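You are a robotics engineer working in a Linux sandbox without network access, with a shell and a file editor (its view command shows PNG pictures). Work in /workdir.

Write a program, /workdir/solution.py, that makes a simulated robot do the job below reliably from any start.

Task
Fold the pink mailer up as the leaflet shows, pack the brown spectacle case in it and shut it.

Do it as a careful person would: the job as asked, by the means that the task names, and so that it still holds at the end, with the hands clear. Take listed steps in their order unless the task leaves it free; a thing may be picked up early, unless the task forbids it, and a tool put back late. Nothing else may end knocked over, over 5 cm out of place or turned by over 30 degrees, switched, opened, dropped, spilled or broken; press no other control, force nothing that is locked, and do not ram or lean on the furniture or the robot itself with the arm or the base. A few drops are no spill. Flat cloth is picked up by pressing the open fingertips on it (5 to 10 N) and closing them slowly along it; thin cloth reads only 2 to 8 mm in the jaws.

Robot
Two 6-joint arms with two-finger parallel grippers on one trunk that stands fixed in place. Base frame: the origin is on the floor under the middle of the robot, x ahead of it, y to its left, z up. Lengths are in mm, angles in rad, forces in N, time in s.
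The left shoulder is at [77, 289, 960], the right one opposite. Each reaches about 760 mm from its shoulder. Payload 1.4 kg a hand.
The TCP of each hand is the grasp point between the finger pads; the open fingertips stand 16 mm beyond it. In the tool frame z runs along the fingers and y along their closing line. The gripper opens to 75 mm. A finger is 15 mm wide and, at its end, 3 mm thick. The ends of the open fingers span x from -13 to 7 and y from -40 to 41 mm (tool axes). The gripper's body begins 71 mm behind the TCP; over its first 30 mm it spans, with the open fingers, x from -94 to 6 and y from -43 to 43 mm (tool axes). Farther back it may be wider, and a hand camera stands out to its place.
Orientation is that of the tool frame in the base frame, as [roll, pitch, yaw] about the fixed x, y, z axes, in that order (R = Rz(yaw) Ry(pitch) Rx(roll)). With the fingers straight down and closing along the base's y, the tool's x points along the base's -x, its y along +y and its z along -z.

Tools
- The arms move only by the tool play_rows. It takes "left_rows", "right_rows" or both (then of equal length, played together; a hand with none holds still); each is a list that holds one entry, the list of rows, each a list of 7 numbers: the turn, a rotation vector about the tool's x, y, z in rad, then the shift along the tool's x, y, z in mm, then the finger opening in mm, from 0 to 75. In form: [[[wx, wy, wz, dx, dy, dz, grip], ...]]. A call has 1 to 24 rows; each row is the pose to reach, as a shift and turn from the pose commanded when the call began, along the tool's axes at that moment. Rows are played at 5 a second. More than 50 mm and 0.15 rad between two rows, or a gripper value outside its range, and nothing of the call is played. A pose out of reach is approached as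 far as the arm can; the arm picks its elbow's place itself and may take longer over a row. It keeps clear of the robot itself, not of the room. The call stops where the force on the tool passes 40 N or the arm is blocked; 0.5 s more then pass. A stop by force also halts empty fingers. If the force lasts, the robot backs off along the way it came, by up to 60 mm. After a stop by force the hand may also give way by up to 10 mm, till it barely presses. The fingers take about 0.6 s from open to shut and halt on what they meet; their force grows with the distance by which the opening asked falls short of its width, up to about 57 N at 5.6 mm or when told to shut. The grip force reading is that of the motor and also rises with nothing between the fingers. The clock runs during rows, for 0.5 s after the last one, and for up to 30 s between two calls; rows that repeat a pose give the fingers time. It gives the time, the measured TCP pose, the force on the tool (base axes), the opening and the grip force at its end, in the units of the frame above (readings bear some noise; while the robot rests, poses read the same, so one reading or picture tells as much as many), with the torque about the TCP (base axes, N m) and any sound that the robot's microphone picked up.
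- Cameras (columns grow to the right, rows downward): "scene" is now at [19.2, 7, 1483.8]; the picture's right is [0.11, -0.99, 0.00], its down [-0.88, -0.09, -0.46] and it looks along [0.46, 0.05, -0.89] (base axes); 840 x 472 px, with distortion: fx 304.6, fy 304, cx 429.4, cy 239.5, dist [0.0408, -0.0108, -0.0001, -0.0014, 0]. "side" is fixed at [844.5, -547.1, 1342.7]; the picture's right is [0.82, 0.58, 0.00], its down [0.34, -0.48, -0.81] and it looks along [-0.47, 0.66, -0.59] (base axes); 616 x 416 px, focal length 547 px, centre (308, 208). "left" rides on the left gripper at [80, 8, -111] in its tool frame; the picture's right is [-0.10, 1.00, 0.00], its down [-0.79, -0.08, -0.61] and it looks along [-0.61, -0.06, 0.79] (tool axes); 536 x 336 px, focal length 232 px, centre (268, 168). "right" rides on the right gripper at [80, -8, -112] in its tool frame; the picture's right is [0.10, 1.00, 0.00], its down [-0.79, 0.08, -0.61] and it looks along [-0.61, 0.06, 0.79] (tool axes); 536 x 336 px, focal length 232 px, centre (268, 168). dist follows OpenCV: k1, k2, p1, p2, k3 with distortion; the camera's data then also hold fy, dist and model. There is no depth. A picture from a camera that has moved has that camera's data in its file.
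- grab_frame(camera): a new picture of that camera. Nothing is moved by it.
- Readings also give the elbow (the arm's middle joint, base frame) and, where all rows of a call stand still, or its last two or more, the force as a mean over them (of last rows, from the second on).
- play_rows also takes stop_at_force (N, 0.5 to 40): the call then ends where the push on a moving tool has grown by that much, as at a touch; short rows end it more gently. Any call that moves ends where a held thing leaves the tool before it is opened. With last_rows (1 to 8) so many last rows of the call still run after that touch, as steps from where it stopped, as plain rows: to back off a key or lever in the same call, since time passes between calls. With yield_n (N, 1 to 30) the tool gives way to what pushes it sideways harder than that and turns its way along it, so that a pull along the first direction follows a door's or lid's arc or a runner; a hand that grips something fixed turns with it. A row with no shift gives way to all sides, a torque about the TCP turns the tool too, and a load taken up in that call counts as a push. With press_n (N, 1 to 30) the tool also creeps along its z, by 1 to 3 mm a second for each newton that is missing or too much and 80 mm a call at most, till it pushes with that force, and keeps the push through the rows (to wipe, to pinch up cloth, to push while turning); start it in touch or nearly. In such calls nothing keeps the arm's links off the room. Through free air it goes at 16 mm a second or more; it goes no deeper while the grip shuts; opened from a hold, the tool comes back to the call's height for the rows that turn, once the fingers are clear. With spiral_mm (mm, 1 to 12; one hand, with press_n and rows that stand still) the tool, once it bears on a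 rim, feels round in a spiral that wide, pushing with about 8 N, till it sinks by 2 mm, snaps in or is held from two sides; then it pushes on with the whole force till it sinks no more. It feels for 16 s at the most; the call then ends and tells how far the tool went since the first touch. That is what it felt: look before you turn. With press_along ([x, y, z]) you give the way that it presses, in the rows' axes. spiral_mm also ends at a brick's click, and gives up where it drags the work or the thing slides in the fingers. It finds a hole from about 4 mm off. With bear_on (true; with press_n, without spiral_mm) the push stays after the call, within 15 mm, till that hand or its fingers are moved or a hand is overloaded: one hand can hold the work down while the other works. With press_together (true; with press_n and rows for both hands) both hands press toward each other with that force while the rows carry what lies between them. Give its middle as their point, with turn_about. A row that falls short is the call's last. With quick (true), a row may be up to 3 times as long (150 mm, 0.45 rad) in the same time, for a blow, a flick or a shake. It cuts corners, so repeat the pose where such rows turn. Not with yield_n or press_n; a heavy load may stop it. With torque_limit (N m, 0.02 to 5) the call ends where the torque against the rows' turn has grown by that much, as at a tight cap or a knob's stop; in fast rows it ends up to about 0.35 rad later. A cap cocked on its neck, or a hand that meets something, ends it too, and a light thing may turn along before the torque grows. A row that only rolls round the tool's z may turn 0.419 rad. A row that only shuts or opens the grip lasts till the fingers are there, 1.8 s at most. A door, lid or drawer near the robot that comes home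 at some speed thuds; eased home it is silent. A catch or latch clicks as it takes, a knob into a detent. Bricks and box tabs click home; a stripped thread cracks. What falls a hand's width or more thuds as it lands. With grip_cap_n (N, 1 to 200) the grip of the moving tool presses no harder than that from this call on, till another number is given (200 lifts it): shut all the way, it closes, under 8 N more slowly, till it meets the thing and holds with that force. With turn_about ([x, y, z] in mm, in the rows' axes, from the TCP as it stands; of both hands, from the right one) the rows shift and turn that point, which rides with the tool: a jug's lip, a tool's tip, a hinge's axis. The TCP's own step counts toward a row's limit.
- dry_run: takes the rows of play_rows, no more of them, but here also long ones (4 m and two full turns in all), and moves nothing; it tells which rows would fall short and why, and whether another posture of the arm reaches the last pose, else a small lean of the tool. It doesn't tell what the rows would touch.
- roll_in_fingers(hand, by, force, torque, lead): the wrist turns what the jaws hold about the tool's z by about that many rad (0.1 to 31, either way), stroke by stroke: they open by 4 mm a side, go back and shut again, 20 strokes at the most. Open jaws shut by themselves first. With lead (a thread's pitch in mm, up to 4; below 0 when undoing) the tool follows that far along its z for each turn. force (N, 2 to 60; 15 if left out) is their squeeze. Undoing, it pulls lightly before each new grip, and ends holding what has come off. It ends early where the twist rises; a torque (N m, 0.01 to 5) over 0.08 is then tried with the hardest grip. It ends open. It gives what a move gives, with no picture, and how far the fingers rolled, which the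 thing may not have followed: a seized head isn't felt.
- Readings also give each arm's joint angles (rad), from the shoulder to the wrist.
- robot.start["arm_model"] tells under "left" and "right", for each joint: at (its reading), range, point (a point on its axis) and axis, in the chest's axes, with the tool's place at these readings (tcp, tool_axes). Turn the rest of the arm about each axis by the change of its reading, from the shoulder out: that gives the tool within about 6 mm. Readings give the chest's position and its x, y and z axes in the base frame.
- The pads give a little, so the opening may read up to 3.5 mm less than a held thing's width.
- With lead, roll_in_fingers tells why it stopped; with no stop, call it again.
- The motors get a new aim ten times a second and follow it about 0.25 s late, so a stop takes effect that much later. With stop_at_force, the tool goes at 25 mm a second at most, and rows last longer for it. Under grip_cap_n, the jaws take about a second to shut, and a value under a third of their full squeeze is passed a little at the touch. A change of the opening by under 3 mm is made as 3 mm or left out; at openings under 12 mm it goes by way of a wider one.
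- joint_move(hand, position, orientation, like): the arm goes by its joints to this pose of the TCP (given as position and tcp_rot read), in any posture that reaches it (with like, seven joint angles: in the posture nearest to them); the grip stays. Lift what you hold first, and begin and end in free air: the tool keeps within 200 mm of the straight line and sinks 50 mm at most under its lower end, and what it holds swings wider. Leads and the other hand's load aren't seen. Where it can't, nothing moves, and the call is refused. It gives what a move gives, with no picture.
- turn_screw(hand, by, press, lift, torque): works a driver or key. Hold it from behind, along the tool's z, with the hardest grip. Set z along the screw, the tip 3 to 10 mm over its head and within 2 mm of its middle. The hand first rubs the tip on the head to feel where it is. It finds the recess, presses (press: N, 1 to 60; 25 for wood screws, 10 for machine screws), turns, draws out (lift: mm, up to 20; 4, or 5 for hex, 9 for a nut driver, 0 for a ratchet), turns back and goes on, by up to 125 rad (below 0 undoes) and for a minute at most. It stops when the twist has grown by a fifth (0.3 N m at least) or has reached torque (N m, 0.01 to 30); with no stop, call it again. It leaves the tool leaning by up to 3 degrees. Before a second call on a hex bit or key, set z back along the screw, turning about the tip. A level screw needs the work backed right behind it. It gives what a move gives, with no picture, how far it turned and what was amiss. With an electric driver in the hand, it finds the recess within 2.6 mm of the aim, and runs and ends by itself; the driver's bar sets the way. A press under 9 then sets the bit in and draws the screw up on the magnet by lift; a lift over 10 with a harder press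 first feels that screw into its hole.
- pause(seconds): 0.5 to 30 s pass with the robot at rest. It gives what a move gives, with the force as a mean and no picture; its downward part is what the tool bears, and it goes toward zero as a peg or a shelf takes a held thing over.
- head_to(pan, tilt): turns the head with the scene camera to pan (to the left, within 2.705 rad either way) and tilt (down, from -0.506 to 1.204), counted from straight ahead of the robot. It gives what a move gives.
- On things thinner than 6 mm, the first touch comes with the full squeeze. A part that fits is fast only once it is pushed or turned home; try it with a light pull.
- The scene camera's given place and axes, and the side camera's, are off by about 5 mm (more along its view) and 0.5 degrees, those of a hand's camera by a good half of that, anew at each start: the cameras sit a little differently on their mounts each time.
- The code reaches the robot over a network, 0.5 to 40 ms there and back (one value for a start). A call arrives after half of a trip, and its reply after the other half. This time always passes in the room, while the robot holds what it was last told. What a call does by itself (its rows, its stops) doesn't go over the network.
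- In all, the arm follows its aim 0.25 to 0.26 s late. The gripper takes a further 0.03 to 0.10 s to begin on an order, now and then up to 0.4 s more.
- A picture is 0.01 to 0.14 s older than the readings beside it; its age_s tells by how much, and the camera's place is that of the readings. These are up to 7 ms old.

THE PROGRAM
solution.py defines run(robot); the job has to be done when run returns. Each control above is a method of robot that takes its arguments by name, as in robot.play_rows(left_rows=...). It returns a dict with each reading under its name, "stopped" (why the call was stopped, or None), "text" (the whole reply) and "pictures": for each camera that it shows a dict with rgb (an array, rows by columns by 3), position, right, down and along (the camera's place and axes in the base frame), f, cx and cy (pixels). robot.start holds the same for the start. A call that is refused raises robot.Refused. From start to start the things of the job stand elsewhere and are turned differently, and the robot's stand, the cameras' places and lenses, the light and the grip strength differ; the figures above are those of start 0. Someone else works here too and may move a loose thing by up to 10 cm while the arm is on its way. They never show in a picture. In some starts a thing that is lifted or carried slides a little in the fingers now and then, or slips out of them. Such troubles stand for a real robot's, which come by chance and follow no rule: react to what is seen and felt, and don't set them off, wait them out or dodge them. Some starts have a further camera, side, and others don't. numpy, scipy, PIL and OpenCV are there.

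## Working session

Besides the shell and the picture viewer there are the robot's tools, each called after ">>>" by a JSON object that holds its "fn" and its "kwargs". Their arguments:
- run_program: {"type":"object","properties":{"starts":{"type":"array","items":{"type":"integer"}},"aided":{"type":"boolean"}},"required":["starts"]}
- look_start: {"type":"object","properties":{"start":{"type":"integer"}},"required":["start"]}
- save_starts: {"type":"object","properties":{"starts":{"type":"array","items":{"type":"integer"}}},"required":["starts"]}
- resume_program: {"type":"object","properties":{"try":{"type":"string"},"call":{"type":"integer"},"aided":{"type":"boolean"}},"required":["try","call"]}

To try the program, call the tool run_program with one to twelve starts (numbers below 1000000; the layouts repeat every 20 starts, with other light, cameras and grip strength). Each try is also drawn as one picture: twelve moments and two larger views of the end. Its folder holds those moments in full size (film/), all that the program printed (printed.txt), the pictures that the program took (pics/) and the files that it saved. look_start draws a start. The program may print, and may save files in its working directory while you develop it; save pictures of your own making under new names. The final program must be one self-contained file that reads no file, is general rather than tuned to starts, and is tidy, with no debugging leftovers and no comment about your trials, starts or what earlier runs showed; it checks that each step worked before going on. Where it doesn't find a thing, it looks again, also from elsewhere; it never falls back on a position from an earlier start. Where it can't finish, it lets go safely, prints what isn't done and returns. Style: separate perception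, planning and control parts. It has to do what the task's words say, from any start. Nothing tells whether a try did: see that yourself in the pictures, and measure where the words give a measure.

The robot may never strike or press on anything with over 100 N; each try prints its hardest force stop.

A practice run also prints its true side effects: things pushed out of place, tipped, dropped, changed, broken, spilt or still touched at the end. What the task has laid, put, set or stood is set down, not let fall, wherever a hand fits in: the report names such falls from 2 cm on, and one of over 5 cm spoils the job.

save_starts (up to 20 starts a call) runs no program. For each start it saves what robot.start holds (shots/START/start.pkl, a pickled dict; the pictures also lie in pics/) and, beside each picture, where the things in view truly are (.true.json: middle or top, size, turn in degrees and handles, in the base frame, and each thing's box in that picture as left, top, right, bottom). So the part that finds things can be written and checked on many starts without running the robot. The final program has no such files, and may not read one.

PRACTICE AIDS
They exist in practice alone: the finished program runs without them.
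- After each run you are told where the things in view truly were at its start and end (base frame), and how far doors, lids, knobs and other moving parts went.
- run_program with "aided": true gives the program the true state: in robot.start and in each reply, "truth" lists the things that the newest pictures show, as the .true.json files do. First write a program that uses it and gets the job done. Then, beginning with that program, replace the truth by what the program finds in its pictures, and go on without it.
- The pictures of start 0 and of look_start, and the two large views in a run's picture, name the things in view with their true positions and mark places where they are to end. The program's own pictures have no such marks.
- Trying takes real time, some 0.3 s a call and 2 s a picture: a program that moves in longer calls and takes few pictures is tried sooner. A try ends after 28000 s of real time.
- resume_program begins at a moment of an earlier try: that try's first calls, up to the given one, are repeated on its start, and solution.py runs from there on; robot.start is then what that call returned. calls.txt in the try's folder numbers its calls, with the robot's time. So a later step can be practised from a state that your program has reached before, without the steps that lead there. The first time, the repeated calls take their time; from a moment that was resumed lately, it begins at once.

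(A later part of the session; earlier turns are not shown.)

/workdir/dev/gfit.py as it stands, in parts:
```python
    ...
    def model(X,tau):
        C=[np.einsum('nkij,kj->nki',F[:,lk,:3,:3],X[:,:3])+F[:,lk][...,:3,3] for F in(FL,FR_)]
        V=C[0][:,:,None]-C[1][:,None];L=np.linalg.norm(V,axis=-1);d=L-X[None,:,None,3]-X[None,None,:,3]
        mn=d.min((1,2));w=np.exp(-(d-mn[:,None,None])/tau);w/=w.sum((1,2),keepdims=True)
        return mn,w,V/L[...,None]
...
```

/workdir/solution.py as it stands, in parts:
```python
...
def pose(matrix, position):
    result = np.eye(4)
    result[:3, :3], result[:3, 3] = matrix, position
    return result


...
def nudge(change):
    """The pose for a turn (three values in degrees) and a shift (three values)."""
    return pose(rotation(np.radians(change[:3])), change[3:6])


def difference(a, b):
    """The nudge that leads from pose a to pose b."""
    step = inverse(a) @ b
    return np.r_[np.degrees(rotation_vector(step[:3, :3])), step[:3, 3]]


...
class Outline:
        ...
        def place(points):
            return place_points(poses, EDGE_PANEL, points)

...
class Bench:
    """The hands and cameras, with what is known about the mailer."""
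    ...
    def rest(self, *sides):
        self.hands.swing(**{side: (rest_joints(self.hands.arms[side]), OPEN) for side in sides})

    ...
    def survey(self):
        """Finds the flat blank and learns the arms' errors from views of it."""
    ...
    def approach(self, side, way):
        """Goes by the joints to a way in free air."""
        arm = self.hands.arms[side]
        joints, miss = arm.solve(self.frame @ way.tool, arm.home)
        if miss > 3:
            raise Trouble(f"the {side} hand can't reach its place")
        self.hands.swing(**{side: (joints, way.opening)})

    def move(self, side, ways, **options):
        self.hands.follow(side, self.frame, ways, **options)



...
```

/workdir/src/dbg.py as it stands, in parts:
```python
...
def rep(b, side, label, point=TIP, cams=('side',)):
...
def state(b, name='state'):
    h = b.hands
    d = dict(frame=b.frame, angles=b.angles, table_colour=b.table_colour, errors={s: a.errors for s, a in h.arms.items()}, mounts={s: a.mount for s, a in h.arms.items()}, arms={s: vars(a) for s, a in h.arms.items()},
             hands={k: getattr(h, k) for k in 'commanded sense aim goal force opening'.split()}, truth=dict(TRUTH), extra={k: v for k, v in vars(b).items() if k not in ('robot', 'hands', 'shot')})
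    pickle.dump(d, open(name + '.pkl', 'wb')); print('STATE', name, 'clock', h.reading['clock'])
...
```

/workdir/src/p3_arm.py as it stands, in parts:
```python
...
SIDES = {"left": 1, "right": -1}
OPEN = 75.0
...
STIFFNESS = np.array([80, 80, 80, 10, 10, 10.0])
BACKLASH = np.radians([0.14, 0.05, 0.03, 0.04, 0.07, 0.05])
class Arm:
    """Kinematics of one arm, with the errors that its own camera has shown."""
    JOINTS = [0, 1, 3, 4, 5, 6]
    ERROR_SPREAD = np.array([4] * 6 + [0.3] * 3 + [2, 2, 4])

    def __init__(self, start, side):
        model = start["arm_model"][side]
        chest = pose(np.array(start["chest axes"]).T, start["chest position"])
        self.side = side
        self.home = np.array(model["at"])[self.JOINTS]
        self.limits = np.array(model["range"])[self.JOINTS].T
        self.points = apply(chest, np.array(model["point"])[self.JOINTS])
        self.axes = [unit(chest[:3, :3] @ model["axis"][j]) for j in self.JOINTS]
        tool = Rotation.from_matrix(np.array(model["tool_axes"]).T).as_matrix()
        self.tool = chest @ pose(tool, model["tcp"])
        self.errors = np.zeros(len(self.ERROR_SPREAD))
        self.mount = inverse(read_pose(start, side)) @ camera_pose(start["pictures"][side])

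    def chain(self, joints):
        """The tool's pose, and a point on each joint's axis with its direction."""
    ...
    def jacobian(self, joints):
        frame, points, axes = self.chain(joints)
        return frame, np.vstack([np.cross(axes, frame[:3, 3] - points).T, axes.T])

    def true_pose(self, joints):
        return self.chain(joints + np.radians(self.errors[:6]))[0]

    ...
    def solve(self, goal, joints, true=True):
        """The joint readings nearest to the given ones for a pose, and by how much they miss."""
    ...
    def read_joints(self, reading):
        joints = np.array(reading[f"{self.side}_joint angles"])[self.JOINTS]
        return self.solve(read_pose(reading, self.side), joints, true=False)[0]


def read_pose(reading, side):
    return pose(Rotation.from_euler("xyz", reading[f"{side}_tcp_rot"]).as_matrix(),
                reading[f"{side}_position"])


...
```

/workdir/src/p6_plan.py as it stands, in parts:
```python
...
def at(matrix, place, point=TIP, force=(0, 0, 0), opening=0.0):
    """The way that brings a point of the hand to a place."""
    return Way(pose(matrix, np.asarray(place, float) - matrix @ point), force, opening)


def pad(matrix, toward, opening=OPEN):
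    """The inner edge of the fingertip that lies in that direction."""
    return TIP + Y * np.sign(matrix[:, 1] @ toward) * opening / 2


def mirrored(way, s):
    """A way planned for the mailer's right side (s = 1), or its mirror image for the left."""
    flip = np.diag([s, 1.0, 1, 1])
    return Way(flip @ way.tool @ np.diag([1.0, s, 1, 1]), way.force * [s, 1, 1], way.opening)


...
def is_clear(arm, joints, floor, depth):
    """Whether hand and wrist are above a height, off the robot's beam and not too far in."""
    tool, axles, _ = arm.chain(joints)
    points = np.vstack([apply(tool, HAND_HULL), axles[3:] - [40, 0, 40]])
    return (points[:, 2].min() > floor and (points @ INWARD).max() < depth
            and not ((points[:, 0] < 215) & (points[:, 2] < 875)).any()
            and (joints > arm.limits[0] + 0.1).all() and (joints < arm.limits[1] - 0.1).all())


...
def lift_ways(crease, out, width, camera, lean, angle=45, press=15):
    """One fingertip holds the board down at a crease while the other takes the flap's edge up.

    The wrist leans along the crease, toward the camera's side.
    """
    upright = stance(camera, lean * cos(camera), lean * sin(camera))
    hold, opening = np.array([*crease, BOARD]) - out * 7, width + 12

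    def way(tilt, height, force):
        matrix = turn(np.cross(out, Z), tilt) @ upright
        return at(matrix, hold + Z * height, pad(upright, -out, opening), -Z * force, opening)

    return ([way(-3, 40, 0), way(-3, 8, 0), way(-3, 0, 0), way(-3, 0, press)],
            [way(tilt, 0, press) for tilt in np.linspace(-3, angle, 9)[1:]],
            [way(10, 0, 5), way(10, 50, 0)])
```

>>> {"fn": "run_program", "kwargs": {"starts": [0,15], "aided": true}}

```text
start 0: the program ran to its end; ended at 174 s after 82 calls; force stops 0; side effects: none; picture: runs/019_start0/film.png
truly, at the start (base frame, mm): pink mailer middle [401.0, 27.0, 741.0], turned -80.0 degrees; brown spectacle case middle [606.0, -123.0, 756.0], turned -175.0 degrees; pink mailer inside top [405.0, 28.0, 743.0], turned -80.0 degrees; pink mailer left front ear middle [301.0, 131.0, 741.0], turned to -0.0 degrees (shut 90.0, open 0.0); pink mailer left outer wall middle [380.0, 149.0, 741.0], turned to -0.0 degrees (shut 90.0, open 0.0); pink mailer front wall middle [321.0, 13.0, 741.0], turned to 0.0 degrees (shut 90.0, open 0.0); pink mailer left wall top middle [375.0, 178.0, 741.0], turned to 0.0 degrees (shut 90.0, open 0.0); pink mailer left inner wall middle [370.0, 206.0, 741.0], turned to 0.0 degrees (shut 90.0, open 0.0); pink mailer right front ear middle [342.0, -105.0, 741.0], turned to -0.0 degrees (shut 90.0, open 0.0); pink mailer left back ear middle [460.0, 159.0, 741.0], turned to 0.0 degrees (shut 90.0, open 0.0); pink mailer right wall top middle [428.0, -123.0, 741.0], turned to 0.0 degrees (shut 90.0, open 0.0); pink mailer right outer wall middle [423.0, -95.0, 741.0], turned to -0.0 degrees (shut 90.0, open 0.0); pink mailer back wall middle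 [482.0, 41.0, 741.0], turned to -0.0 degrees (shut 90.0, open 0.0); pink mailer right inner wall middle [433.0, -151.0, 741.0], turned to 0.0 degrees (shut 90.0, open 0.0); pink mailer left lid wing middle [544.0, 159.0, 741.0], turned to 0.0 degrees (shut 90.0, open 0.0); pink mailer right back ear middle [501.0, -77.0, 741.0], turned to 0.0 degrees (shut 90.0, open 0.0)
truly, at the end (base frame, mm): pink mailer middle [397.0, 26.0, 742.0], turned -79.0 degrees; brown spectacle case middle [606.0, -123.0, 756.0], turned -175.0 degrees; pink mailer inside top [401.0, 27.0, 743.0], turned -79.0 degrees; pink mailer left inner wall middle [363.0, 204.0, 742.0], turned to -0.2 degrees (shut 90.0, open 0.0); pink mailer left wall top middle [368.0, 177.0, 742.0], turned to 0.4 degrees (shut 90.0, open 0.0); pink mailer left front ear middle [295.0, 129.0, 742.0], turned to 0.0 degrees (shut 90.0, open 0.0); pink mailer left outer wall middle [374.0, 148.0, 742.0], turned to -0.0 degrees (shut 90.0, open 0.0); pink mailer left back ear middle [454.0, 159.0, 742.0], turned to 0.0 degrees (shut 90.0, open 0.0); pink mailer right front ear middle [340.0, -106.0, 742.0], turned to 0.0 degrees (shut 90.0, open 0.0); pink mailer right inner wall middle [430.0, -152.0, 742.0], turned to 0.3 degrees (shut 90.0, open 0.0); pink mailer right wall top middle [425.0, -124.0, 742.0], turned to 0.8 degrees (shut 90.0, open 0.0); pink mailer right outer wall middle [420.0, -96.0, 742.0], turned to -0.0 degrees (shut 90.0, open 0.0); pink mailer left lid wing middle [538.0, 160.0, 742.0], turned to 0.1 degrees (shut 90.0, open 0.0); pink mailer front wall middle [316.0, 11.0, 742.0], turned to 0.1 degrees (shut 90.0, open 0.0); leaflet middle [679.0, 277.0, 873.0], turned -44.0 degrees
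truly, parts that move: pink mailer left front ear turns from 90 (shut) to 0 (open) degrees: -0 at the start, -0 to -0 on the way, 0 at the end; pink mailer left outer wall turns from 90 (shut) to 0 (open) degrees: -0 at the start, -0 to -0 on the way, -0 at the end; pink mailer front wall turns from 90 (shut) to 0 (open) degrees: 0 at the start, 0 to 0.1 on the way, 0.1 at the end; pink mailer left wall top turns from 90 (shut) to 0 (open) degrees: 0 at the start, 0 to 0.4 on the way, 0.4 at the end; pink mailer left inner wall turns from 90 (shut) to 0 (open) degrees: 0 at the start, -0.2 to 0 on the way, -0.2 at the end; pink mailer right front ear turns from 90 (shut) to 0 (open) degrees: -0 at the start, -0 to -0 on the way, 0 at the end; pink mailer left back ear turns from 90 (shut) to 0 (open) degrees: 0 at the start, 0 to 0 on the way, 0 at the end; pink mailer right wall top turns from 90 (shut) to 0 (open) degrees: 0 at the start, 0 to 0.8 on the way, 0.8 at the end
calibrated [8, 8] 1.14
cal     l t65 tip [-361.  -75.  223.] err [-1. -0.  0.] rot 0 f [0. 1. 0.] w75/0N box [ -2.  11. -13.] 
STATE state clock 64.7
front   l t73 tip [ -43. -117.    0.] err [-3. -4.  1.] rot 1 f [-1.  1. 20.] w64/0N box [ -2.  11. -13.] 
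 clamp  l t80 tip [ -42. -118.   -0.] err [-2. -5.  0.] rot 1 f [-1. -1. 19.] w52/6N box [ -2.  10. -16.] 
 up     l t82 tip [ -42. -109.   14.] err [-2.  2. -4.] rot 1 f [-2. -2. 15.] w38/0N box [ -2.  10. -16.] 
 up     l t84 tip [-43. -86.  22.] err [ -3.  10. -23.] rot 4 f [-0. -2.  9.] w0/10N box [ -2.   9. -19.] 
 off    l t88 tip [ -39. -112.   64.] err [ 1. -0.  0.] rot 0 f [-0.  0. -1.] w74/0N box [ -2.  10. -16.] 
wing    l t100 tip [-138.  174.   -2.] err [-2. -4. -2.] rot 1 f [ 1. -1. 18.] w54/0N box [ -2.  10. -16.] 
 clamp  l t108 tip [-138.  173.   -2.] err [-2. -5. -2.] rot 1 f [-1. -1. 17.] w50/6N box [ -2.   8. -15.] 
 up     l t110 tip [-130.  173.    8.] err [ 4. -5. -5.] rot 2 f [-2. -2. 16.] w34/0N box [ -2.   8. -16.] 
 up     l t112 tip [-114.  175.   16.] err [ 11.  -3. -19.] rot 3 f [-2. -2. 12.] w0/34N box [ -1.   7. -15.] 
 off    l t116 tip [-137.  180.   62.] err [-2.  2. -0.] rot 0 f [-0.  1. -2.] w75/0N box [ -2.   9. -17.] 
inner   l t127 tip [-213.   -2.   -1.] err [-2. -2. -1.] rot 1 f [ 1.  0. 16.] w69/0N box [ -2.   9. -17.] 
 clamp  l t134 tip [-214.   -3.   -2.] err [-2. -3. -1.] rot 1 f [-2.  0. 16.] w62/6N box [ -2.   7. -17.] 
 up     l t136 tip [-205.   -2.   15.] err [ 4. -2. -6.] rot 2 f [ 1. -1. 13.] w45/0N box [ -2.   6. -18.] 
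 up     l t139 tip [-179.   -3.   27.] err [ 12.  -3. -25.] rot 5 f [-0.  1.  8.] w3/0N box [ -2.   4. -17.] 
 off    l t143 tip [-211.    0.   66.] err [-1.  0.  1.] rot 0 f [ 0. -0. -1.] w75/0N box [ -2.   5. -17.] 
inner   r t153 tip [210.  -5.  -3.] err [-2. -5. -3.] rot 1 f [-2. -1. 16.] w69/0N box [ -2.   5. -17.] 
 clamp  r t160 tip [210.  -5.  -3.] err [-1. -5. -3.] rot 1 f [ 0. -0. 16.] w59/6N box [ -1.  10. -18.] 
 up     r t162 tip [201.  -4.  12.] err [-8. -4. -9.] rot 3 f [ 1. -1. 13.] w41/0N box [ -1.   9. -17.] 
 up     r t165 tip [176.  -3.  24.] err [-15.  -3. -28.] rot 5 f [-1.  0.  8.] w0/33N box [ -1.  12. -18.] 
 off    r t169 tip [211.   1.  64.] err [ 1.  1. -1.] rot 1 f [ 0. -0. -1.] w75/0N box [ -1.  11. -18.]

start 15: the program ran to its end; ended at 173 s after 82 calls; force stops 0; side effects: none; picture: runs/019_start15/film.png
truly, at the start (base frame, mm): pink mailer middle [379.0, 56.0, 741.0], turned -73.0 degrees; brown spectacle case middle [670.0, -82.0, 756.0], turned 114.0 degrees; pink mailer inside top [382.0, 57.0, 743.0], turned -73.0 degrees; pink mailer left back ear middle [420.0, 194.0, 741.0], turned to 0.0 degrees (shut 90.0, open 0.0); pink mailer left outer wall middle [342.0, 175.0, 741.0], turned to -0.0 degrees (shut 90.0, open 0.0); pink mailer left wall top middle [333.0, 202.0, 741.0], turned to 0.0 degrees (shut 90.0, open 0.0); pink mailer left inner wall middle [325.0, 229.0, 741.0], turned to 0.0 degrees (shut 90.0, open 0.0); pink mailer left lid wing middle [504.0, 205.0, 741.0], turned to 0.0 degrees (shut 90.0, open 0.0); pink mailer left front ear middle [266.0, 147.0, 741.0], turned to -0.0 degrees (shut 90.0, open 0.0); pink mailer back wall middle [457.0, 80.0, 741.0], turned to -0.0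 degrees (shut 90.0, open 0.0); pink mailer right front ear middle [337.0, -82.0, 741.0], turned to -0.0 degrees (shut 90.0, open 0.0); pink mailer lid middle [534.0, 104.0, 741.0], turned to -0.0 degrees (shut 90.0, open 0.0); pink mailer front wall middle [301.0, 32.0, 741.0], turned to 0.0 degrees (shut 90.0, open 0.0); pink mailer right wall top middle [424.0, -90.0, 741.0], turned to 0.0 degrees (shut 90.0, open 0.0); pink mailer right inner wall middle [432.0, -117.0, 741.0], turned to 0.0 degrees (shut 90.0, open 0.0); pink mailer right outer wall middle [415.0, -62.0, 741.0], turned to -0.0 degrees (shut 90.0, open 0.0)
truly, at the end (base frame, mm): pink mailer middle [373.0, 62.0, 742.0], turned -72.0 degrees; brown spectacle case middle [670.0, -82.0, 756.0], turned 114.0 degrees; pink mailer inside top [377.0, 63.0, 743.0], turned -72.0 degrees; pink mailer left inner wall middle [318.0, 233.0, 748.0], turned to 12.6 degrees (shut 90.0, open 0.0); pink mailer left wall top middle [327.0, 207.0, 742.0], turned to 2.5 degrees (shut 90.0, open 0.0); pink mailer left outer wall middle [336.0, 180.0, 742.0], turned to 0.0 degrees (shut 90.0, open 0.0); pink mailer left front ear middle [260.0, 151.0, 742.0], turned to 0.0 degrees (shut 90.0, open 0.0); pink mailer left back ear middle [414.0, 200.0, 742.0], turned to 0.1 degrees (shut 90.0, open 0.0); pink mailer left lid wing middle [497.0, 212.0, 742.0], turned to 1.4 degrees (shut 90.0, open 0.0); pink mailer right front ear middle [333.0, -77.0, 742.0], turned to 0.0 degrees (shut 90.0, open 0.0); leaflet middle [632.0, 334.0, 873.0], turned -51.0 degrees; pink mailer right inner wall middle [428.0, -110.0, 749.0], turned to 17.7 degrees (shut 90.0, open 0.0); pink mailer right wall top middle [420.0, -84.0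, 742.0], turned to -0.3 degrees (shut 90.0, open 0.0); pink mailer front wall middle [296.0, 37.0, 742.0], turned to 0.1 degrees (shut 90.0, open 0.0); pink mailer back wall middle [452.0, 87.0, 742.0], turned to 0.0 degrees (shut 90.0, open 0.0); pink mailer right outer wall middle [411.0, -56.0, 742.0], turned to 0.0 degrees (shut 90.0, open 0.0)
truly, parts that move: pink mailer left back ear turns from 90 (shut) to 0 (open) degrees: 0 at the start, 0 to 0.1 on the way, 0.1 at the end; pink mailer left outer wall turns from 90 (shut) to 0 (open) degrees: -0 at the start, -0.1 to -0 on the way, 0 at the end; pink mailer left wall top turns from 90 (shut) to 0 (open) degrees: 0 at the start, 0 to 16.4 on the way, 2.5 at the end; pink mailer left inner wall turns from 90 (shut) to 0 (open) degrees: 0 at the start, 0 to 34.2 on the way, 12.6 at the end; pink mailer left lid wing turns from 90 (shut) to 0 (open) degrees: 0 at the start, 0 to 1.5 on the way, 1.4 at the end; pink mailer left front ear turns from 90 (shut) to 0 (open) degrees: -0 at the start, -0 to -0 on the way, 0 at the end; pink mailer back wall turns from 90 (shut) to 0 (open) degrees: -0 at the start, -0 to -0 on the way, 0 at the end; pink mailer right front ear turns from 90 (shut) to 0 (open) degrees: -0 at the start, -0 to -0 on the way, 0 at the end
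    l t65 tip [-338.   -9.  224.] err [-1.  0.  1.] rot 0 f [-0.  1.  1.] w75/0N box [-1.  3. -6.] 
STATE state clock 64.9
front   l t73 tip [ -43. -116.   -0.] err [-3. -3.  0.] rot 1 f [-2.  1. 21.] w64/0N box [-1.  3. -6.] 
 clamp  l t80 tip [ -43. -116.   -0.] err [-3. -3.  0.] rot 1 f [-1. -1. 20.] w53/8N box [-1.  3. -9.] 
 up     l t84 tip [ -43. -100.   10.] err [-3. 11. -8.] rot 3 f [ 0.  1. 11.] w15/0N box [ -1.   2. -11.] 
 up     l t86 tip [-44. -87.  21.] err [ -4.  10. -24.] rot 5 f [ 1. -2.  9.] w0/0N box [ -0.   2. -13.] 
  !! None ["left hand out of reach, approached as far as the arm can: row 1 (row 1: the arm can't take that pose from this posture; short by 0.0 mm and 0.087 rad)"]
 off    l t90 tip [ -39. -107.   68.] err [1. 5. 4.] rot 4 f [-1. -2. -1.] w75/0N box [ -1.   2. -10.] 
wing    l t101 tip [-145.  172.   -3.] err [-9. -6. -3.] rot 4 f [-1. -3. 24.] w54/0N box [ -1.   2. -10.] 
 clamp  l t108 tip [-145.  172.   -3.] err [-10.  -6.  -3.] rot 4 f [-3. -4. 24.] w50/5N box [-0.  0. -9.] 
 up     l t110 tip [-135.  175.    6.] err [-0. -3. -8.] rot 5 f [-2. -1. 19.] w31/0N box [-0.  0. -9.] 
 up     l t112 tip [-117.  177.   14.] err [  9.  -1. -21.] rot 6 f [-1. -3. 16.] w0/19N box [-0. -1. -9.] 
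 off    l t116 tip [-146.  182.   45.] err [-12.   4. -18.] rot 4 f [ 1. -0. -1.] w75/0N box [-0. -1. -9.] 
inner   l t127 tip [-215.   -7.   -2.] err [-4. -7. -1.] rot 4 f [ 0.  0. 23.] w69/0N box [-0. -1. -9.] 
 clamp  l t134 tip [-219.   -7.   -3.] err [-8. -7. -2.] rot 4 f [-2.  0. 25.] w57/5N box [ -0.  -4. -10.] 
 up     l t136 tip [-216.   -8.   15.] err [-6. -8. -5.] rot 6 f [-3. -1. 19.] w56/6N box [ -0.  -4. -10.] LI=9 LT=9
 up     l t138 tip [-199.   -7.   43.] err [-8. -7. -9.] rot 6 f [-2. -0. 16.] w50/2N box [-0. -3. -9.] LI=34 LT=16
 off    l t141 tip [-215.    0.   59.] err [-4.  0. -6.] rot 5 f [ 1.  0. -0.] w75/0N box [-0.  0. -9.] LI=13 LT=2
inner   r t152 tip [211.  -5.  -2.] err [-1. -5. -2.] rot 1 f [-1. -3. 17.] w69/0N box [-0.  0. -9.] LI=13 LT=2
 clamp  r t159 tip [214.  -5.  -2.] err [ 3. -5. -2.] rot 1 f [ 2. -0. 17.] w54/6N box [-0.  1. -9.] LI=13 LT=2
 up     r t161 tip [211.  -5.  16.] err [ 2. -5. -5.] rot 1 f [ 1. -1. 15.] w51/10N box [-0.  1. -9.] LI=13 LT=2 RI=11 RT=7
 up     r t164 tip [194.  -5.  43.] err [ 3. -5. -8.] rot 2 f [ 3. -2. 13.] w45/5N box [-0.  0. -9.] LI=13 LT=2 RI=46 RT=2
 off    r t168 tip [213.   1.  65.] err [2. 1. 1.] rot 0 f [-0.  3. -1.] w75/0N box [ -0.  -5. -10.] LI=13 LT=2 RI=18
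```

```bash
cd /workdir/src; python3 - <<'EOF'
s=open('p3_arm.py').read()
s=s.replace("np.array([4] * 6 + [0.3] * 3 + [2, 2, 4])","np.array([0.8, 0.8, 0.8, 2, 2, 4, 0.3, 0.3, 0.3, 2, 2, 4])")
s=s.replace('self.limits = np.array(model["range"])[self.JOINTS].T','self.limits = np.array(model["range"])[self.JOINTS].T + [[0.05], [-0.05]]')
open('p3_arm.py','w').write(s)
s=open('p6_plan.py').read()
s=s.replace('''    """The way that brings a point of the hand to a place."""
    return Way(pose(matrix, np.asarray(place, float) - matrix @ point), force, opening)
''','''    """The way that brings a point of the hand to a place, to exert a force there."""
    return Way(pose(matrix, np.asarray(place, float) - matrix @ point),
               [force, np.cross(matrix @ point, force)], opening)
''')
s=s.replace("way.force * [s, 1, 1], way.opening)","way.load * [[s, 1, 1], [1, s, s]],\n               way.opening)")
s=s.replace("(joints > arm.limits[0] + 0.1).all() and (joints < arm.limits[1] - 0.1).all()","(joints > arm.limits[0] + 0.05).all() and (joints < arm.limits[1] - 0.05).all()")
open('p6_plan.py','w').write(s)
EOF
cat > p5_control.py <<'EOF'

# ------------------------------------------------------------------ control


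class Trouble(Exception):
    """A step of the job can't be done."""


NO_LOAD = np.zeros((2, 3))


class Way:
    """One stage of a hand's path: its pose, the force and torque it exerts, and its opening."""

    def __init__(self, tool, load=NO_LOAD, opening=None):
        self.tool, self.load, self.opening = tool, np.array(load, float), opening

    def raised(self, height):
        return Way(pose(np.eye(3), Z * height) @ self.tool, opening=self.opening)


class Hands:
    """Moves both soft arms, making up for their sag, their friction and the loads wanted."""
    FRICTION = np.radians([0.36, 0.72, 0.5, 0.36, 0.48, 0.36])
    SAG = np.radians([0, 0.05, -0.12, 0.03, -0.03, 0])

    def __init__(self, robot):
        self.robot, self.reading = robot, robot.start
        self.arms = {side: Arm(robot.start, side) for side in SIDES}
        self.commanded = {side: read_pose(robot.start, side) for side in SIDES}
        self.sense = {side: np.zeros(6) for side in SIDES}
        self.aim = {side: self.joints(side) for side in SIDES}
        self.goal = dict(self.aim)
        self.load = dict.fromkeys(SIDES, NO_LOAD)
        self.opening = dict.fromkeys(SIDES, OPEN)
        self.astray = set()

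    def joints(self, side):
        return self.arms[side].read_joints(self.reading) - BACKLASH * self.sense[side]

    def tool(self, side):
        return self.arms[side].true_pose(self.joints(side))

    def width(self, side):
        return self.reading[f"{side}_grip_width"]

    def trace(self, side, frame, ways, step):
        """The joint angles, load and opening at even steps along straight stages."""
        arm, joints = self.arms[side], self.goal[side]
        last, stages = Way(arm.true_pose(joints), self.load[side], self.opening[side]), []
        for way in ways:
            way = Way(frame @ way.tool, way.load @ frame[:3, :3].T,
                      last.opening if way.opening is None else way.opening)
            change = difference(last.tool, way.tool)
            count = 1 + int(max(np.linalg.norm(change[3:]) / step, np.linalg.norm(change[:3]) / 7,
                                np.linalg.norm(way.load[0] - last.load[0]) / 4,
                                abs(way.opening - last.opening) / 25))
            for share in np.arange(1, count + 1) / count:
                joints, miss = arm.solve(last.tool @ nudge(change * share), joints)
                if miss > 3:
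                    raise Trouble(f"the {side} hand can't reach its place")
                stages.append((joints, last.load + (way.load - last.load) * share,
                               last.opening + (way.opening - last.opening) * share))
            last = way
        return stages

    def follow(self, side, frame, ways, step=12, grip=None, **options):
        """The hand passes through the ways, which are given in the frame."""
        stages = self.trace(side, frame, ways, step)
        if grip is not None:
            stages = [(joints, load, grip) for joints, load, _ in stages]
        self.play({side: stages}, **options)

    def grip(self, side, opening, cap=200, rows=3):
        self.play({side: [(self.goal[side], self.load[side], opening)] * rows}, grip_cap_n=cap)

    def swing(self, **goals):
        """Each hand named goes by its joints to a (joint angles, opening), in free air."""
        paths = {}
        for side, (joints, opening) in goals.items():
            if side in self.astray:
                self.set_anew(side)
            count = 1 + int(np.abs((joints - self.goal[side]) * [2, 2, 2, 1, 1, 1]).max() / 0.12)
            paths[side] = [(self.goal[side] + (joints - self.goal[side]) * (k + 1) / count,
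                            NO_LOAD, opening) for k in range(count)]
        self.play(paths)

    def set_anew(self, side):
        """After a move that fell short, gives the arm a known aim again: just above itself."""
        arm = self.arms[side]
        tool = pose(np.eye(3), Z * 10) @ read_pose(self.reading, side)
        self.reading = self.robot.joint_move(
            hand=side, position=tool[:3, 3].tolist(), like=self.reading[f"{side}_joint angles"],
            orientation=Rotation.from_matrix(tool[:3, :3]).as_euler("xyz").tolist())
        self.commanded[side], self.sense[side] = tool, np.zeros(6)
        self.aim[side] = self.goal[side] = arm.solve(tool, self.joints(side), true=False)[0]
        self.astray.discard(side)

    def aims(self, side, stages):
        """What to ask of the joints so that they come to the stages' angles and loads."""
        arm, result = self.arms[side], []
        for joints, load, opening in stages:
            change = joints - self.goal[side]
            self.sense[side] = np.where(np.abs(change) > 0.001, np.sign(change), self.sense[side])
            lead = arm.jacobian(joints)[1].T @ load.ravel() / 1000 / STIFFNESS
            aim = np.clip(joints + lead + self.FRICTION * self.sense[side] + self.SAG, *arm.limits)
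            change = difference(arm.chain(self.aim[side])[0], arm.chain(aim)[0])
            count = 1 + int(max(np.linalg.norm(change[3:]) / 45, np.linalg.norm(change[:3]) / 8))
            result += [(arm.chain(self.aim[side] + (aim - self.aim[side]) * (k + 1) / count)[0],
                        opening) for k in range(count)]
            self.aim[side], self.goal[side] = aim, joints
            self.load[side], self.opening[side] = load, opening
        return result

    def play(self, paths, **options):
        paths = {side: self.aims(side, stages) for side, stages in paths.items()}
        length = max(map(len, paths.values()))
        for first in range(0, length, 24):
            rows = {}
            for side, path in paths.items():
                part = [path[max((k + 1) * len(path) // length - 1, 0)]
                        for k in range(first, min(first + 24, length))]
                steps = [difference(self.commanded[side], tool) for tool, _ in part]
                rows[f"{side}_rows"] = [[[*np.radians(step[:3]).tolist(), *step[3:].tolist(),
                                          float(opening)] for step, (_, opening) in zip(steps, part)]]
                self.commanded[side] = part[-1][0]
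            self.reading = self.robot.play_rows(**rows, **options)
            self.check(paths)

    def check(self, sides):
        extra = [l for l in self.reading['text'].split('\n') if not l.startswith(('clock', 'left_', 'right_', 'chest', 'head', 'left joints', 'right joints'))]
        if extra or self.reading['stopped']:
            print('  !!', self.reading['stopped'], extra)
        if self.reading['stopped'] or 'out of reach' in self.reading['text']:
            self.astray.update(sides)


EOF
sed -i "s/'commanded sense aim goal force opening'/'commanded sense aim goal load opening'/" dbg.py
python3 - <<'EOF'
s=open('dbg.py').read()
s+='''
import builtins
def print(*a, **k):
    with open('out.txt', 'a') as f: builtins.print(*a, **k, file=f)
'''
open('dbg_run.py','w').write(s[len(open('dbg.py').read()):])
EOF
cat > mk <<'EOF'
#!/bin/sh
cd /workdir/src; cat p[1-9]_*.py dbg.py dbg_run.py "$@" > ../solution.py; python3 -m py_compile ../solution.py
EOF
cat > lib.py <<'EOF'
import json, glob, os, sys
for _f in sorted(glob.glob('/workdir/src/p[1-9]_*.py')) + ['/workdir/src/dbg.py']: exec(compile(open(_f).read(), _f, 'exec'))
EOF
cat > x_a.py <<'EOF'
def lift(b, side, name, crease, out, width, camera, lean, cap=12, angle=45):
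    down, up, off = lift_ways(crease, out, width, camera, lean, angle, 17)
    pt = lambda: pad(down[0].tool[:3, :3], out, b.hands.width(side))
    b.approach(side, down[0].raised(80))
    b.move(side, down[:3]); rep(b, side, name, pt(), cams=())
    b.move(side, down[3:]); rep(b, side, ' press', pt(), cams=())
    b.hands.grip(side, 0, cap, 8); rep(b, side, ' clamp', pt(), cams=(side,))
    for k in (slice(0, 1), slice(1, 2), slice(2, None)):
        b.move(side, up[k], grip=0, step=2); rep(b, side, ' up', pt(), cams=())
    b.hands.grip(side, 75); b.move(side, off, grip=75); rep(b, side, ' off', pt(), cams=('side',))
    b.move(side, [off[-1].raised(80)], grip=75)
    b.rest(side)
def run(robot):
    b = Bench(robot); b.survey(); rep(b, 'left', 'cal'); state(b); print([a.errors.round(1) for a in b.hands.arms.values()])
    for a in (('left', 'front', (-40, -56.5), -Y, 51.5, 180, 15, 12, 36), ('left', 'wing', (-87.5, 178), -X, 43, 270, 30, 12, 35), ('left', 'inner', (-149.5, 0), -X, 57, 270, 12), ('right', 'inner', (149.5, 0), X, 57, 270, 15)):
        try: lift(b, *a)
        except Trouble as e: print(a[1], e); b.hands.follow(a[0], np.eye(4), [Way(pose(np.eye(3), Z * 80) @ b.hands.tool(a[0]), opening=75)]); b.rest(a[0])
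EOF
sed -i 's/way(-3, 40, 0), way(-3, 8, 0), way(-3, 0, 0), way(-3, 0, press)/way(-5, 40, 0), way(-5, 10, 0), way(-5, 3, 0), way(-5, 0, press)/; s/np.linspace(-3, angle, 9)/np.linspace(-5, angle, 9)/' p6_plan.py
./mk x_a.py
```

```text
(no output)
```

>>> {"fn": "run_program", "kwargs": {"starts": [0,15], "aided": true}}

```text
start 0: the program ran to its end; ended at 183 s after 90 calls; force stops 0; side effects: none; picture: runs/020_start0/film.png
truly, at the start (base frame, mm): pink mailer middle [401.0, 27.0, 741.0], turned -80.0 degrees; brown spectacle case middle [606.0, -123.0, 756.0], turned -175.0 degrees; pink mailer inside top [405.0, 28.0, 743.0], turned -80.0 degrees; pink mailer left front ear middle [301.0, 131.0, 741.0], turned to -0.0 degrees (shut 90.0, open 0.0); pink mailer left outer wall middle [380.0, 149.0, 741.0], turned to -0.0 degrees (shut 90.0, open 0.0); pink mailer front wall middle [321.0, 13.0, 741.0], turned to 0.0 degrees (shut 90.0, open 0.0); pink mailer left wall top middle [375.0, 178.0, 741.0], turned to 0.0 degrees (shut 90.0, open 0.0); pink mailer left inner wall middle [370.0, 206.0, 741.0], turned to 0.0 degrees (shut 90.0, open 0.0); pink mailer right front ear middle [342.0, -105.0, 741.0], turned to -0.0 degrees (shut 90.0, open 0.0); pink mailer left back ear middle [460.0, 159.0, 741.0], turned to 0.0 degrees (shut 90.0, open 0.0); pink mailer right wall top middle [428.0, -123.0, 741.0], turned to 0.0 degrees (shut 90.0, open 0.0); pink mailer right outer wall middle [423.0, -95.0, 741.0], turned to -0.0 degrees (shut 90.0, open 0.0); pink mailer back wall middle [482.0, 41.0, 741.0], turned to -0.0 degrees (shut 90.0, open 0.0); pink mailer right inner wall middle [433.0, -151.0, 741.0], turned to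 0.0 degrees (shut 90.0, open 0.0); pink mailer left lid wing middle [544.0, 159.0, 741.0], turned to 0.0 degrees (shut 90.0, open 0.0); pink mailer right back ear middle [501.0, -77.0, 741.0], turned to 0.0 degrees (shut 90.0, open 0.0)
truly, at the end (base frame, mm): pink mailer middle [397.0, 27.0, 742.0], turned -80.0 degrees; brown spectacle case middle [606.0, -123.0, 756.0], turned -175.0 degrees; pink mailer inside top [401.0, 28.0, 743.0], turned -80.0 degrees; pink mailer left inner wall middle [367.0, 205.0, 749.0], turned to 18.0 degrees (shut 90.0, open 0.0); pink mailer left wall top middle [371.0, 178.0, 742.0], turned to -0.3 degrees (shut 90.0, open 0.0); pink mailer left front ear middle [298.0, 131.0, 744.0], turned to 0.0 degrees (shut 90.0, open 0.0); pink mailer left outer wall middle [376.0, 150.0, 742.0], turned to 0.0 degrees (shut 90.0, open 0.0); pink mailer left back ear middle [457.0, 159.0, 742.0], turned to 0.1 degrees (shut 90.0, open 0.0); pink mailer right inner wall middle [428.0, -150.0, 750.0], turned to 18.7 degrees (shut 90.0, open 0.0); pink mailer right front ear middle [338.0, -104.0, 744.0], turned to 0.0 degrees (shut 90.0, open 0.0); pink mailer right wall top middle [423.0, -123.0, 742.0], turned to -0.1 degrees (shut 90.0, open 0.0); pink mailer right outer wall middle [418.0, -95.0, 742.0], turned to 0.0 degrees (shut 90.0, open 0.0); pink mailer left lid wing middle [541.0, 159.0, 746.0], turned to 13.3 degrees (shut 90.0, open 0.0); pink mailer front wall middle [317.0, 13.0, 744.0], turned to 4.8 degrees (shut 90.0, open 0.0); leaflet middle [679.0, 277.0, 873.0], turned -44.0 degrees; pink mailer back wall middle [478.0, 41.0, 742.0], turned to -0.0 degrees (shut 90.0, open 0.0)
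truly, parts that move: pink mailer left front ear turns from 90 (shut) to 0 (open) degrees: -0 at the start, -0 to -0 on the way, 0 at the end; pink mailer left outer wall turns from 90 (shut) to 0 (open) degrees: -0 at the start, -0.1 to -0 on the way, 0 at the end; pink mailer front wall turns from 90 (shut) to 0 (open) degrees: 0 at the start, 0 to 8.7 on the way, 4.8 at the end; pink mailer left wall top turns from 90 (shut) to 0 (open) degrees: 0 at the start, -0.4 to 1.8 on the way, -0.3 at the end; pink mailer left inner wall turns from 90 (shut) to 0 (open) degrees: 0 at the start, 0 to 47.1 on the way, 18 at the end; pink mailer right front ear turns from 90 (shut) to 0 (open) degrees: -0 at the start, -0 to -0 on the way, 0 at the end; pink mailer left back ear turns from 90 (shut) to 0 (open) degrees: 0 at the start, 0 to 0.1 on the way, 0.1 at the end; pink mailer right wall top turns from 90 (shut) to 0 (open) degrees: 0 at the start, -0.1 to 4.6 on the way, -0.1 at the end

start 15: the program ran to its end; ended at 183 s after 91 calls; force stops 0; side effects: none; picture: runs/020_start15/film.png
truly, at the start (base frame, mm): pink mailer middle [379.0, 56.0, 741.0], turned -73.0 degrees; brown spectacle case middle [670.0, -82.0, 756.0], turned 114.0 degrees; pink mailer inside top [382.0, 57.0, 743.0], turned -73.0 degrees; pink mailer left back ear middle [420.0, 194.0, 741.0], turned to 0.0 degrees (shut 90.0, open 0.0); pink mailer left outer wall middle [342.0, 175.0, 741.0], turned to -0.0 degrees (shut 90.0, open 0.0); pink mailer left wall top middle [333.0, 202.0, 741.0], turned to 0.0 degrees (shut 90.0, open 0.0); pink mailer left inner wall middle [325.0, 229.0, 741.0], turned to 0.0 degrees (shut 90.0, open 0.0); pink mailer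 left lid wing middle [504.0, 205.0, 741.0], turned to 0.0 degrees (shut 90.0, open 0.0); pink mailer left front ear middle [266.0, 147.0, 741.0], turned to -0.0 degrees (shut 90.0, open 0.0); pink mailer back wall middle [457.0, 80.0, 741.0], turned to -0.0 degrees (shut 90.0, open 0.0); pink mailer right front ear middle [337.0, -82.0, 741.0], turned to -0.0 degrees (shut 90.0, open 0.0); pink mailer lid middle [534.0, 104.0, 741.0], turned to -0.0 degrees (shut 90.0, open 0.0); pink mailer front wall middle [301.0, 32.0, 741.0], turned to 0.0 degrees (shut 90.0, open 0.0); pink mailer right wall top middle [424.0, -90.0, 741.0], turned to 0.0 degrees (shut 90.0, open 0.0); pink mailer right inner wall middle [432.0, -117.0, 741.0], turned to 0.0 degrees (shut 90.0, open 0.0); pink mailer right outer wall middle [415.0, -62.0, 741.0], turned to -0.0 degrees (shut 90.0, open 0.0)
truly, at the end (base frame, mm): pink mailer middle [371.0, 72.0, 742.0], turned -75.0 degrees; brown spectacle case middle [670.0, -82.0, 756.0], turned 114.0 degrees; pink mailer inside top [375.0, 73.0, 743.0], turned -75.0 degrees; pink mailer left inner wall middle [324.0, 246.0, 749.0], turned to 18.2 degrees (shut 90.0, open 0.0); pink mailer left wall top middle [331.0, 220.0, 742.0], turned to -0.1 degrees (shut 90.0, open 0.0); pink mailer left outer wall middle [338.0, 192.0, 742.0], turned to 0.0 degrees (shut 90.0, open 0.0); pink mailer left front ear middle [262.0, 167.0, 742.0], turned to 0.1 degrees (shut 90.0, open 0.0); pink mailer left back ear middle [418.0, 209.0, 742.0], turned to 0.1 degrees (shut 90.0, open 0.0); pink mailer left lid wing middle [502.0, 217.0, 745.0], turned to 10.7 degrees (shut 90.0, open 0.0); leaflet middle [632.0, 334.0, 873.0], turned -51.0 degrees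; pink mailer right inner wall middle [419.0, -102.0, 742.0], turned to 0.0 degrees (shut 90.0, open 0.0); pink mailer right front ear middle [325.0, -64.0, 742.0], turned to 0.0 degrees (shut 90.0, open 0.0); pink mailer front wall middle [292.0, 51.0, 742.0], turned to 0.0 degrees (shut 90.0, open 0.0); pink mailer back wall middle [450.0, 94.0, 742.0], turned to -0.0 degrees (shut 90.0, open 0.0); pink mailer right wall top middle [411.0, -75.0, 742.0], turned to -0.0 degrees (shut 90.0, open 0.0); pink mailer right outer wall middle [404.0, -47.0, 742.0], turned to 0.0 degrees (shut 90.0, open 0.0)
truly, parts that move: pink mailer left back ear turns from 90 (shut) to 0 (open) degrees: 0 at the start, 0 to 0.1 on the way, 0.1 at the end; pink mailer left outer wall turns from 90 (shut) to 0 (open) degrees: -0 at the start, -0.1 to -0 on the way, 0 at the end; pink mailer left wall top turns from 90 (shut) to 0 (open) degrees: 0 at the start, -0.1 to 6.2 on the way, -0.1 at the end; pink mailer left inner wall turns from 90 (shut) to 0 (open) degrees: 0 at the start, -0.1 to 47 on the way, 18.2 at the end; pink mailer left lid wing turns from 90 (shut) to 0 (open) degrees: 0 at the start, 0 to 38.3 on the way, 10.7 at the end; pink mailer left front ear turns from 90 (shut) to 0 (open) degrees: -0 at the start, -0 to 0.1 on the way, 0.1 at the end; pink mailer back wall turns from 90 (shut) to 0 (open) degrees: -0 at the start, -0 to -0 on the way, -0 at the end; pink mailer right front ear turns from 90 (shut) to 0 (open) degrees: -0 at the start, -0 to -0 on the way, 0 at the end
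```

```bash
cd /workdir/runs; for d in 020_*; do echo $d; cat $d/out.txt; done
```

```text
020_start0
calibrated [8, 8] 1.17
cal     l t64 tip [-362.  -75.  223.] err [-1. -0.  0.] rot 0 f [0. 1. 0.] w75/0N box [ -2.  10. -13.] 
STATE state clock 64.1
[array([-2.3,  0.1,  0.2, -0.3, -0.1,  1.4, -0. ,  0.2,  0.4, -0.3,  3.6,  1.3]), array([ 0.3,  0.1,  0.4, -4.3, -2.2,  4.3,  0.2, -0.6,  0.1, -0.7,  2.3,  0.1])]
front   l t72 tip [ -40. -114.    1.] err [-0. -1.  1.] rot 0 f [-1. -1.  5.] w64/0N box [ -2.  10. -13.] 
 press  l t74 tip [ -41. -118.   -0.] err [-1. -5.  2.] rot 2 f [-1.  4. 21.] w64/0N box [ -2.  10. -13.] 
 clamp  l t80 tip [ -41. -114.   -0.] err [-1. -9.  2.] rot 3 f [ 0. -1. 21.] w49/9N box [ -2.   9. -17.] 
 up     l t82 tip [ -42. -113.    3.] err [-2. -8.  0.] rot 2 f [-0. -2. 18.] w49/9N box [ -2.   9. -17.] front=4
 up     l t83 tip [ -41. -113.    7.] err [-1. -7. -1.] rot 2 f [-0. -2. 18.] w49/8N box [ -2.  10. -16.] front=9
 up     l t86 tip [-41. -79.  11.] err [ -1.   3. -15.] rot 1 f [ 1. -1. 11.] w17/0N box [ -2.  10. -18.] front=4
 off    l t90 tip [ -39. -119.   65.] err [ 1. -1.  0.] rot 0 f [ 1.  2. -1.] w75/0N box [ -2.  10. -16.] front=5
wing    l t102 tip [-134.  177.    1.] err [ 1. -1.  0.] rot 0 f [-1. -1.  2.] w55/0N box [ -2.  10. -16.] front=5
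 press  l t103 tip [-138.  173.   -3.] err [-3. -5. -1.] rot 3 f [ 2. -1. 20.] w54/0N box [ -2.  10. -16.] front=5
 clamp  l t110 tip [-137.  173.   -3.] err [-6. -5. -1.] rot 3 f [ 0. -2. 20.] w46/8N box [ -2.   9. -15.] front=5
 up     l t111 tip [-134.  172.   -1.] err [-3. -6. -4.] rot 2 f [-1. -0. 19.] w46/8N box [ -2.   9. -15.] LW=3 front=5
 up     l t113 tip [-133.  172.    4.] err [-3. -6. -3.] rot 2 f [-1. -1. 17.] w44/10N box [ -2.   9. -15.] LW=9 front=5
 up     l t116 tip [-121.  174.   23.] err [-3. -4. -6.] rot 1 f [-3. -2. 16.] w38/9N box [ -2.   9. -16.] LW=38 front=5
 off    l t120 tip [-149.  179.   62.] err [-4.  1. -2.] rot 1 f [-1.  0. -2.] w75/0N box [ -2.   9. -17.] LW=13 front=5
inner   l t131 tip [-209.   -3.   -1.] err [ 3. -3. -0.] rot 1 f [-0. -0.  5.] w69/0N box [ -2.   9. -17.] LW=13 front=5
 press  l t132 tip [-212.   -4.   -1.] err [-1. -4.  2.] rot 2 f [ 4.  0. 21.] w69/0N box [ -2.   9. -17.] LW=13 front=5
 clamp  l t139 tip [-210.   -4.   -1.] err [-7. -4.  1.] rot 3 f [-0.  1. 19.] w51/8N box [ -2.   7. -16.] LW=13 front=5
 up     l t140 tip [-208.   -4.    3.] err [-6. -4. -1.] rot 2 f [-2. -0. 17.] w51/7N box [ -2.   7. -16.] LI=5 LW=13 front=5
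 up     l t142 tip [-207.   -4.    8.] err [-6. -4. -2.] rot 2 f [-1. -1. 16.] w49/11N box [ -2.   7. -16.] LI=11 LW=13 front=5
 up     l t146 tip [-189.   -4.   35.] err [-6. -4. -8.] rot 2 f [-3. -1. 13.] w44/10N box [ -2.   8. -17.] LI=47 LT=2 LW=13 front=5
 off    l t150 tip [-214.    1.   65.] err [-1.  1. -0.] rot 0 f [ 0. -0. -1.] w75/0N box [ -2.   9. -17.] LI=18 LW=13 front=5
inner   r t159 tip [209.  -2.  -1.] err [-2. -2. -0.] rot 0 f [ 1. -2.  1.] w69/0N box [ -2.   9. -17.] LI=18 LW=13 front=5
 press  r t161 tip [211.  -5.  -3.] err [ 0. -5. -0.] rot 3 f [-4. -2. 20.] w69/0N box [ -2.   9. -17.] LI=18 LW=13 front=5
 clamp  r t168 tip [210.  -5.  -3.] err [ 6. -5. -0.] rot 3 f [ 1. -1. 20.] w54/9N box [ -2.  13. -16.] LI=18 LW=13 front=5
 up     r t169 tip [208.  -5.   1.] err [ 4. -5. -3.] rot 2 f [ 2. -1. 19.] w54/9N box [ -2.  13. -16.] LI=18 RI=4 LW=13 front=5
 up     r t170 tip [207.  -5.   7.] err [ 4. -5. -3.] rot 1 f [ 3. -2. 18.] w54/9N box [ -2.  13. -16.] LI=18 RI=7 RT=5 LW=13 front=5
 up     r t174 tip [187.  -4.  34.] err [ 4. -4. -9.] rot 2 f [ 2.  2. 15.] w45/8N box [ -2.  12. -16.] LI=18 RI=47 RT=2 LW=13 front=5
 off    r t178 tip [217.   1.  66.] err [3. 1. 1.] rot 0 f [-1.  3. -1.] w75/0N box [ -2.   9. -17.] LI=18 RI=19 LW=13 front=5
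020_start15
calibrated [8, 7] 0.82
cal     l t64 tip [-337.  -10.  224.] err [-0. -0.  1.] rot 0 f [0. 1. 1.] w75/0N box [-1.  3. -6.] 
STATE state clock 64.3
[array([-0.3, -0.1,  0.5, -1.2,  1.7, -0.7, -0.3,  0.2,  0.4, -1.1,  2.7, -5.1]), array([ 0.6,  0.4, -0.3, -2. ,  0.8,  0.1,  0. , -0.1,  0. , -2.2,  5. ,  3.1])]
front   l t72 tip [ -41. -115.    1.] err [-1. -2.  0.] rot 1 f [-1.  1.  8.] w64/0N box [-1.  3. -6.] 
 press  l t74 tip [ -43. -118.   -1.] err [-3. -5.  2.] rot 2 f [-1.  4. 21.] w63/0N box [-1.  3. -6.] 
 clamp  l t81 tip [ -43. -114.   -1.] err [ -3. -10.   1.] rot 3 f [-1. -0. 22.] w45/8N box [  0.   3. -11.] 
 up     l t82 tip [ -43. -113.    3.] err [-3. -9. -0.] rot 2 f [-0. -3. 19.] w45/9N box [  0.   3. -11.] front=4
 up     l t83 tip [ -43. -112.    7.] err [-3. -8. -0.] rot 2 f [-1. -3. 18.] w45/8N box [  0.   3. -11.] front=9
 up     l t86 tip [-43. -69.   2.] err [ -3.   6. -20.] rot 3 f [ 0. -2. 10.] w0/9N box [  0.   3. -13.] 
  !! None ["left hand out of reach, approached as far as the arm can: row 1 (row 1: the arm can't take that pose from this posture; short by 0.0 mm and 0.07 rad)"]
 off    l t90 tip [ -36. -114.   68.] err [4. 4. 4.] rot 5 f [ 0.  1. -2.] w75/0N box [ -1.   2. -10.] 
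wing    l t102 tip [-136.  176.    1.] err [-1. -2.  0.] rot 0 f [-0. -1.  2.] w55/0N box [ -1.   2. -10.] 
 press  l t103 tip [-140.  173.   -3.] err [-5. -5. -1.] rot 3 f [ 1. -1. 21.] w55/0N box [ -1.   2. -10.] 
 clamp  l t110 tip [-138.  173.   -2.] err [-6. -5. -1.] rot 3 f [-1. -2. 20.] w50/9N box [ 0.  0. -9.] 
 up     l t111 tip [-136.  173.   -0.] err [-3. -5. -3.] rot 2 f [-2. -2. 18.] w49/9N box [ 0.  0. -9.] LW=3
 up     l t112 tip [-135.  173.    5.] err [-3. -5. -3.] rot 2 f [-1. -1. 16.] w49/8N box [ 0.  0. -9.] LW=9
 up     l t116 tip [-121.  174.   23.] err [-2. -4. -6.] rot 2 f [-3. -1. 16.] w37/11N box [-1.  1. -9.] LW=38
 off    l t119 tip [-147.  180.   64.] err [-2.  2. -0.] rot 0 f [ 0.  0. -1.] w75/0N box [ -1.   3. -11.] LW=11
inner   l t129 tip [-212.   -3.   -1.] err [-1. -3. -1.] rot 0 f [ 0. -0.  4.] w69/0N box [ -1.   3. -11.] LW=11
 press  l t131 tip [-215.   -3.   -2.] err [-4. -3.  1.] rot 2 f [ 3. -2. 21.] w68/0N box [ -1.   3. -11.] LW=11
 clamp  l t138 tip [-213.   -3.   -2.] err [-8. -3.  1.] rot 3 f [ 0. -1. 22.] w57/7N box [ -2.  -2. -10.] LW=11
 up     l t139 tip [-211.   -4.    3.] err [-6. -4. -1.] rot 2 f [-1. -1. 17.] w56/12N box [ -2.  -2. -10.] LI=3 LT=3 LW=11
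 up     l t140 tip [-210.   -4.   10.] err [-6. -4. -1.] rot 2 f [-2.  0. 17.] w55/9N box [ -2.  -2. -10.] LI=6 LT=6 LW=11
 up     l t144 tip [-189.   -5.   34.] err [-7. -5. -8.] rot 2 f [-5. -2. 12.] w44/11N box [ -1.   2. -10.] LI=47 LT=2 LW=11
 off    l t148 tip [-215.    2.   67.] err [-1.  2.  2.] rot 0 f [ 0.  0. -2.] w75/0N box [-1.  7. -9.] LI=18 LW=11
inner   r t158 tip [209.  -1.   1.] err [-2. -1.  2.] rot 0 f [-0. -1.  3.] w69/0N box [-1.  7. -9.] LI=18 LW=11
 press  r t160 tip [212.  -3.  -1.] err [ 1. -3.  3.] rot 3 f [-5. -3. 21.] w68/0N box [-1.  7. -9.] LI=18 LW=11
 clamp  r t167 tip [192.  -1.  -1.] err [15. -1. -0.] rot 5 f [-0. -0. 19.] w0/2N box [-1.  6. -9.] LI=18 LW=11
 up     r t168 tip [190.  -2.  -0.] err [13. -2. -4.] rot 4 f [-0. -0. 15.] w0/2N box [-1.  6. -9.] LI=18 LW=11
 up     r t169 tip [189.  -2.   0.] err [12. -2. -7.] rot 4 f [ 0. -0. 14.] w0/0N box [-1.  6. -9.] LI=18 LW=11
 up     r t173 tip [177.  -6.   2.] err [ 10.  -6. -25.] rot 2 f [ 6. -0.  9.] w0/0N box [ -2.   1. -10.] LI=18 LW=11
 off    r t177 tip [216.   1.  65.] err [ 2.  1. -1.] rot 0 f [-0.  1. -2.] w75/0N box [ -3. -14.  -8.] LI=18 LW=11
```

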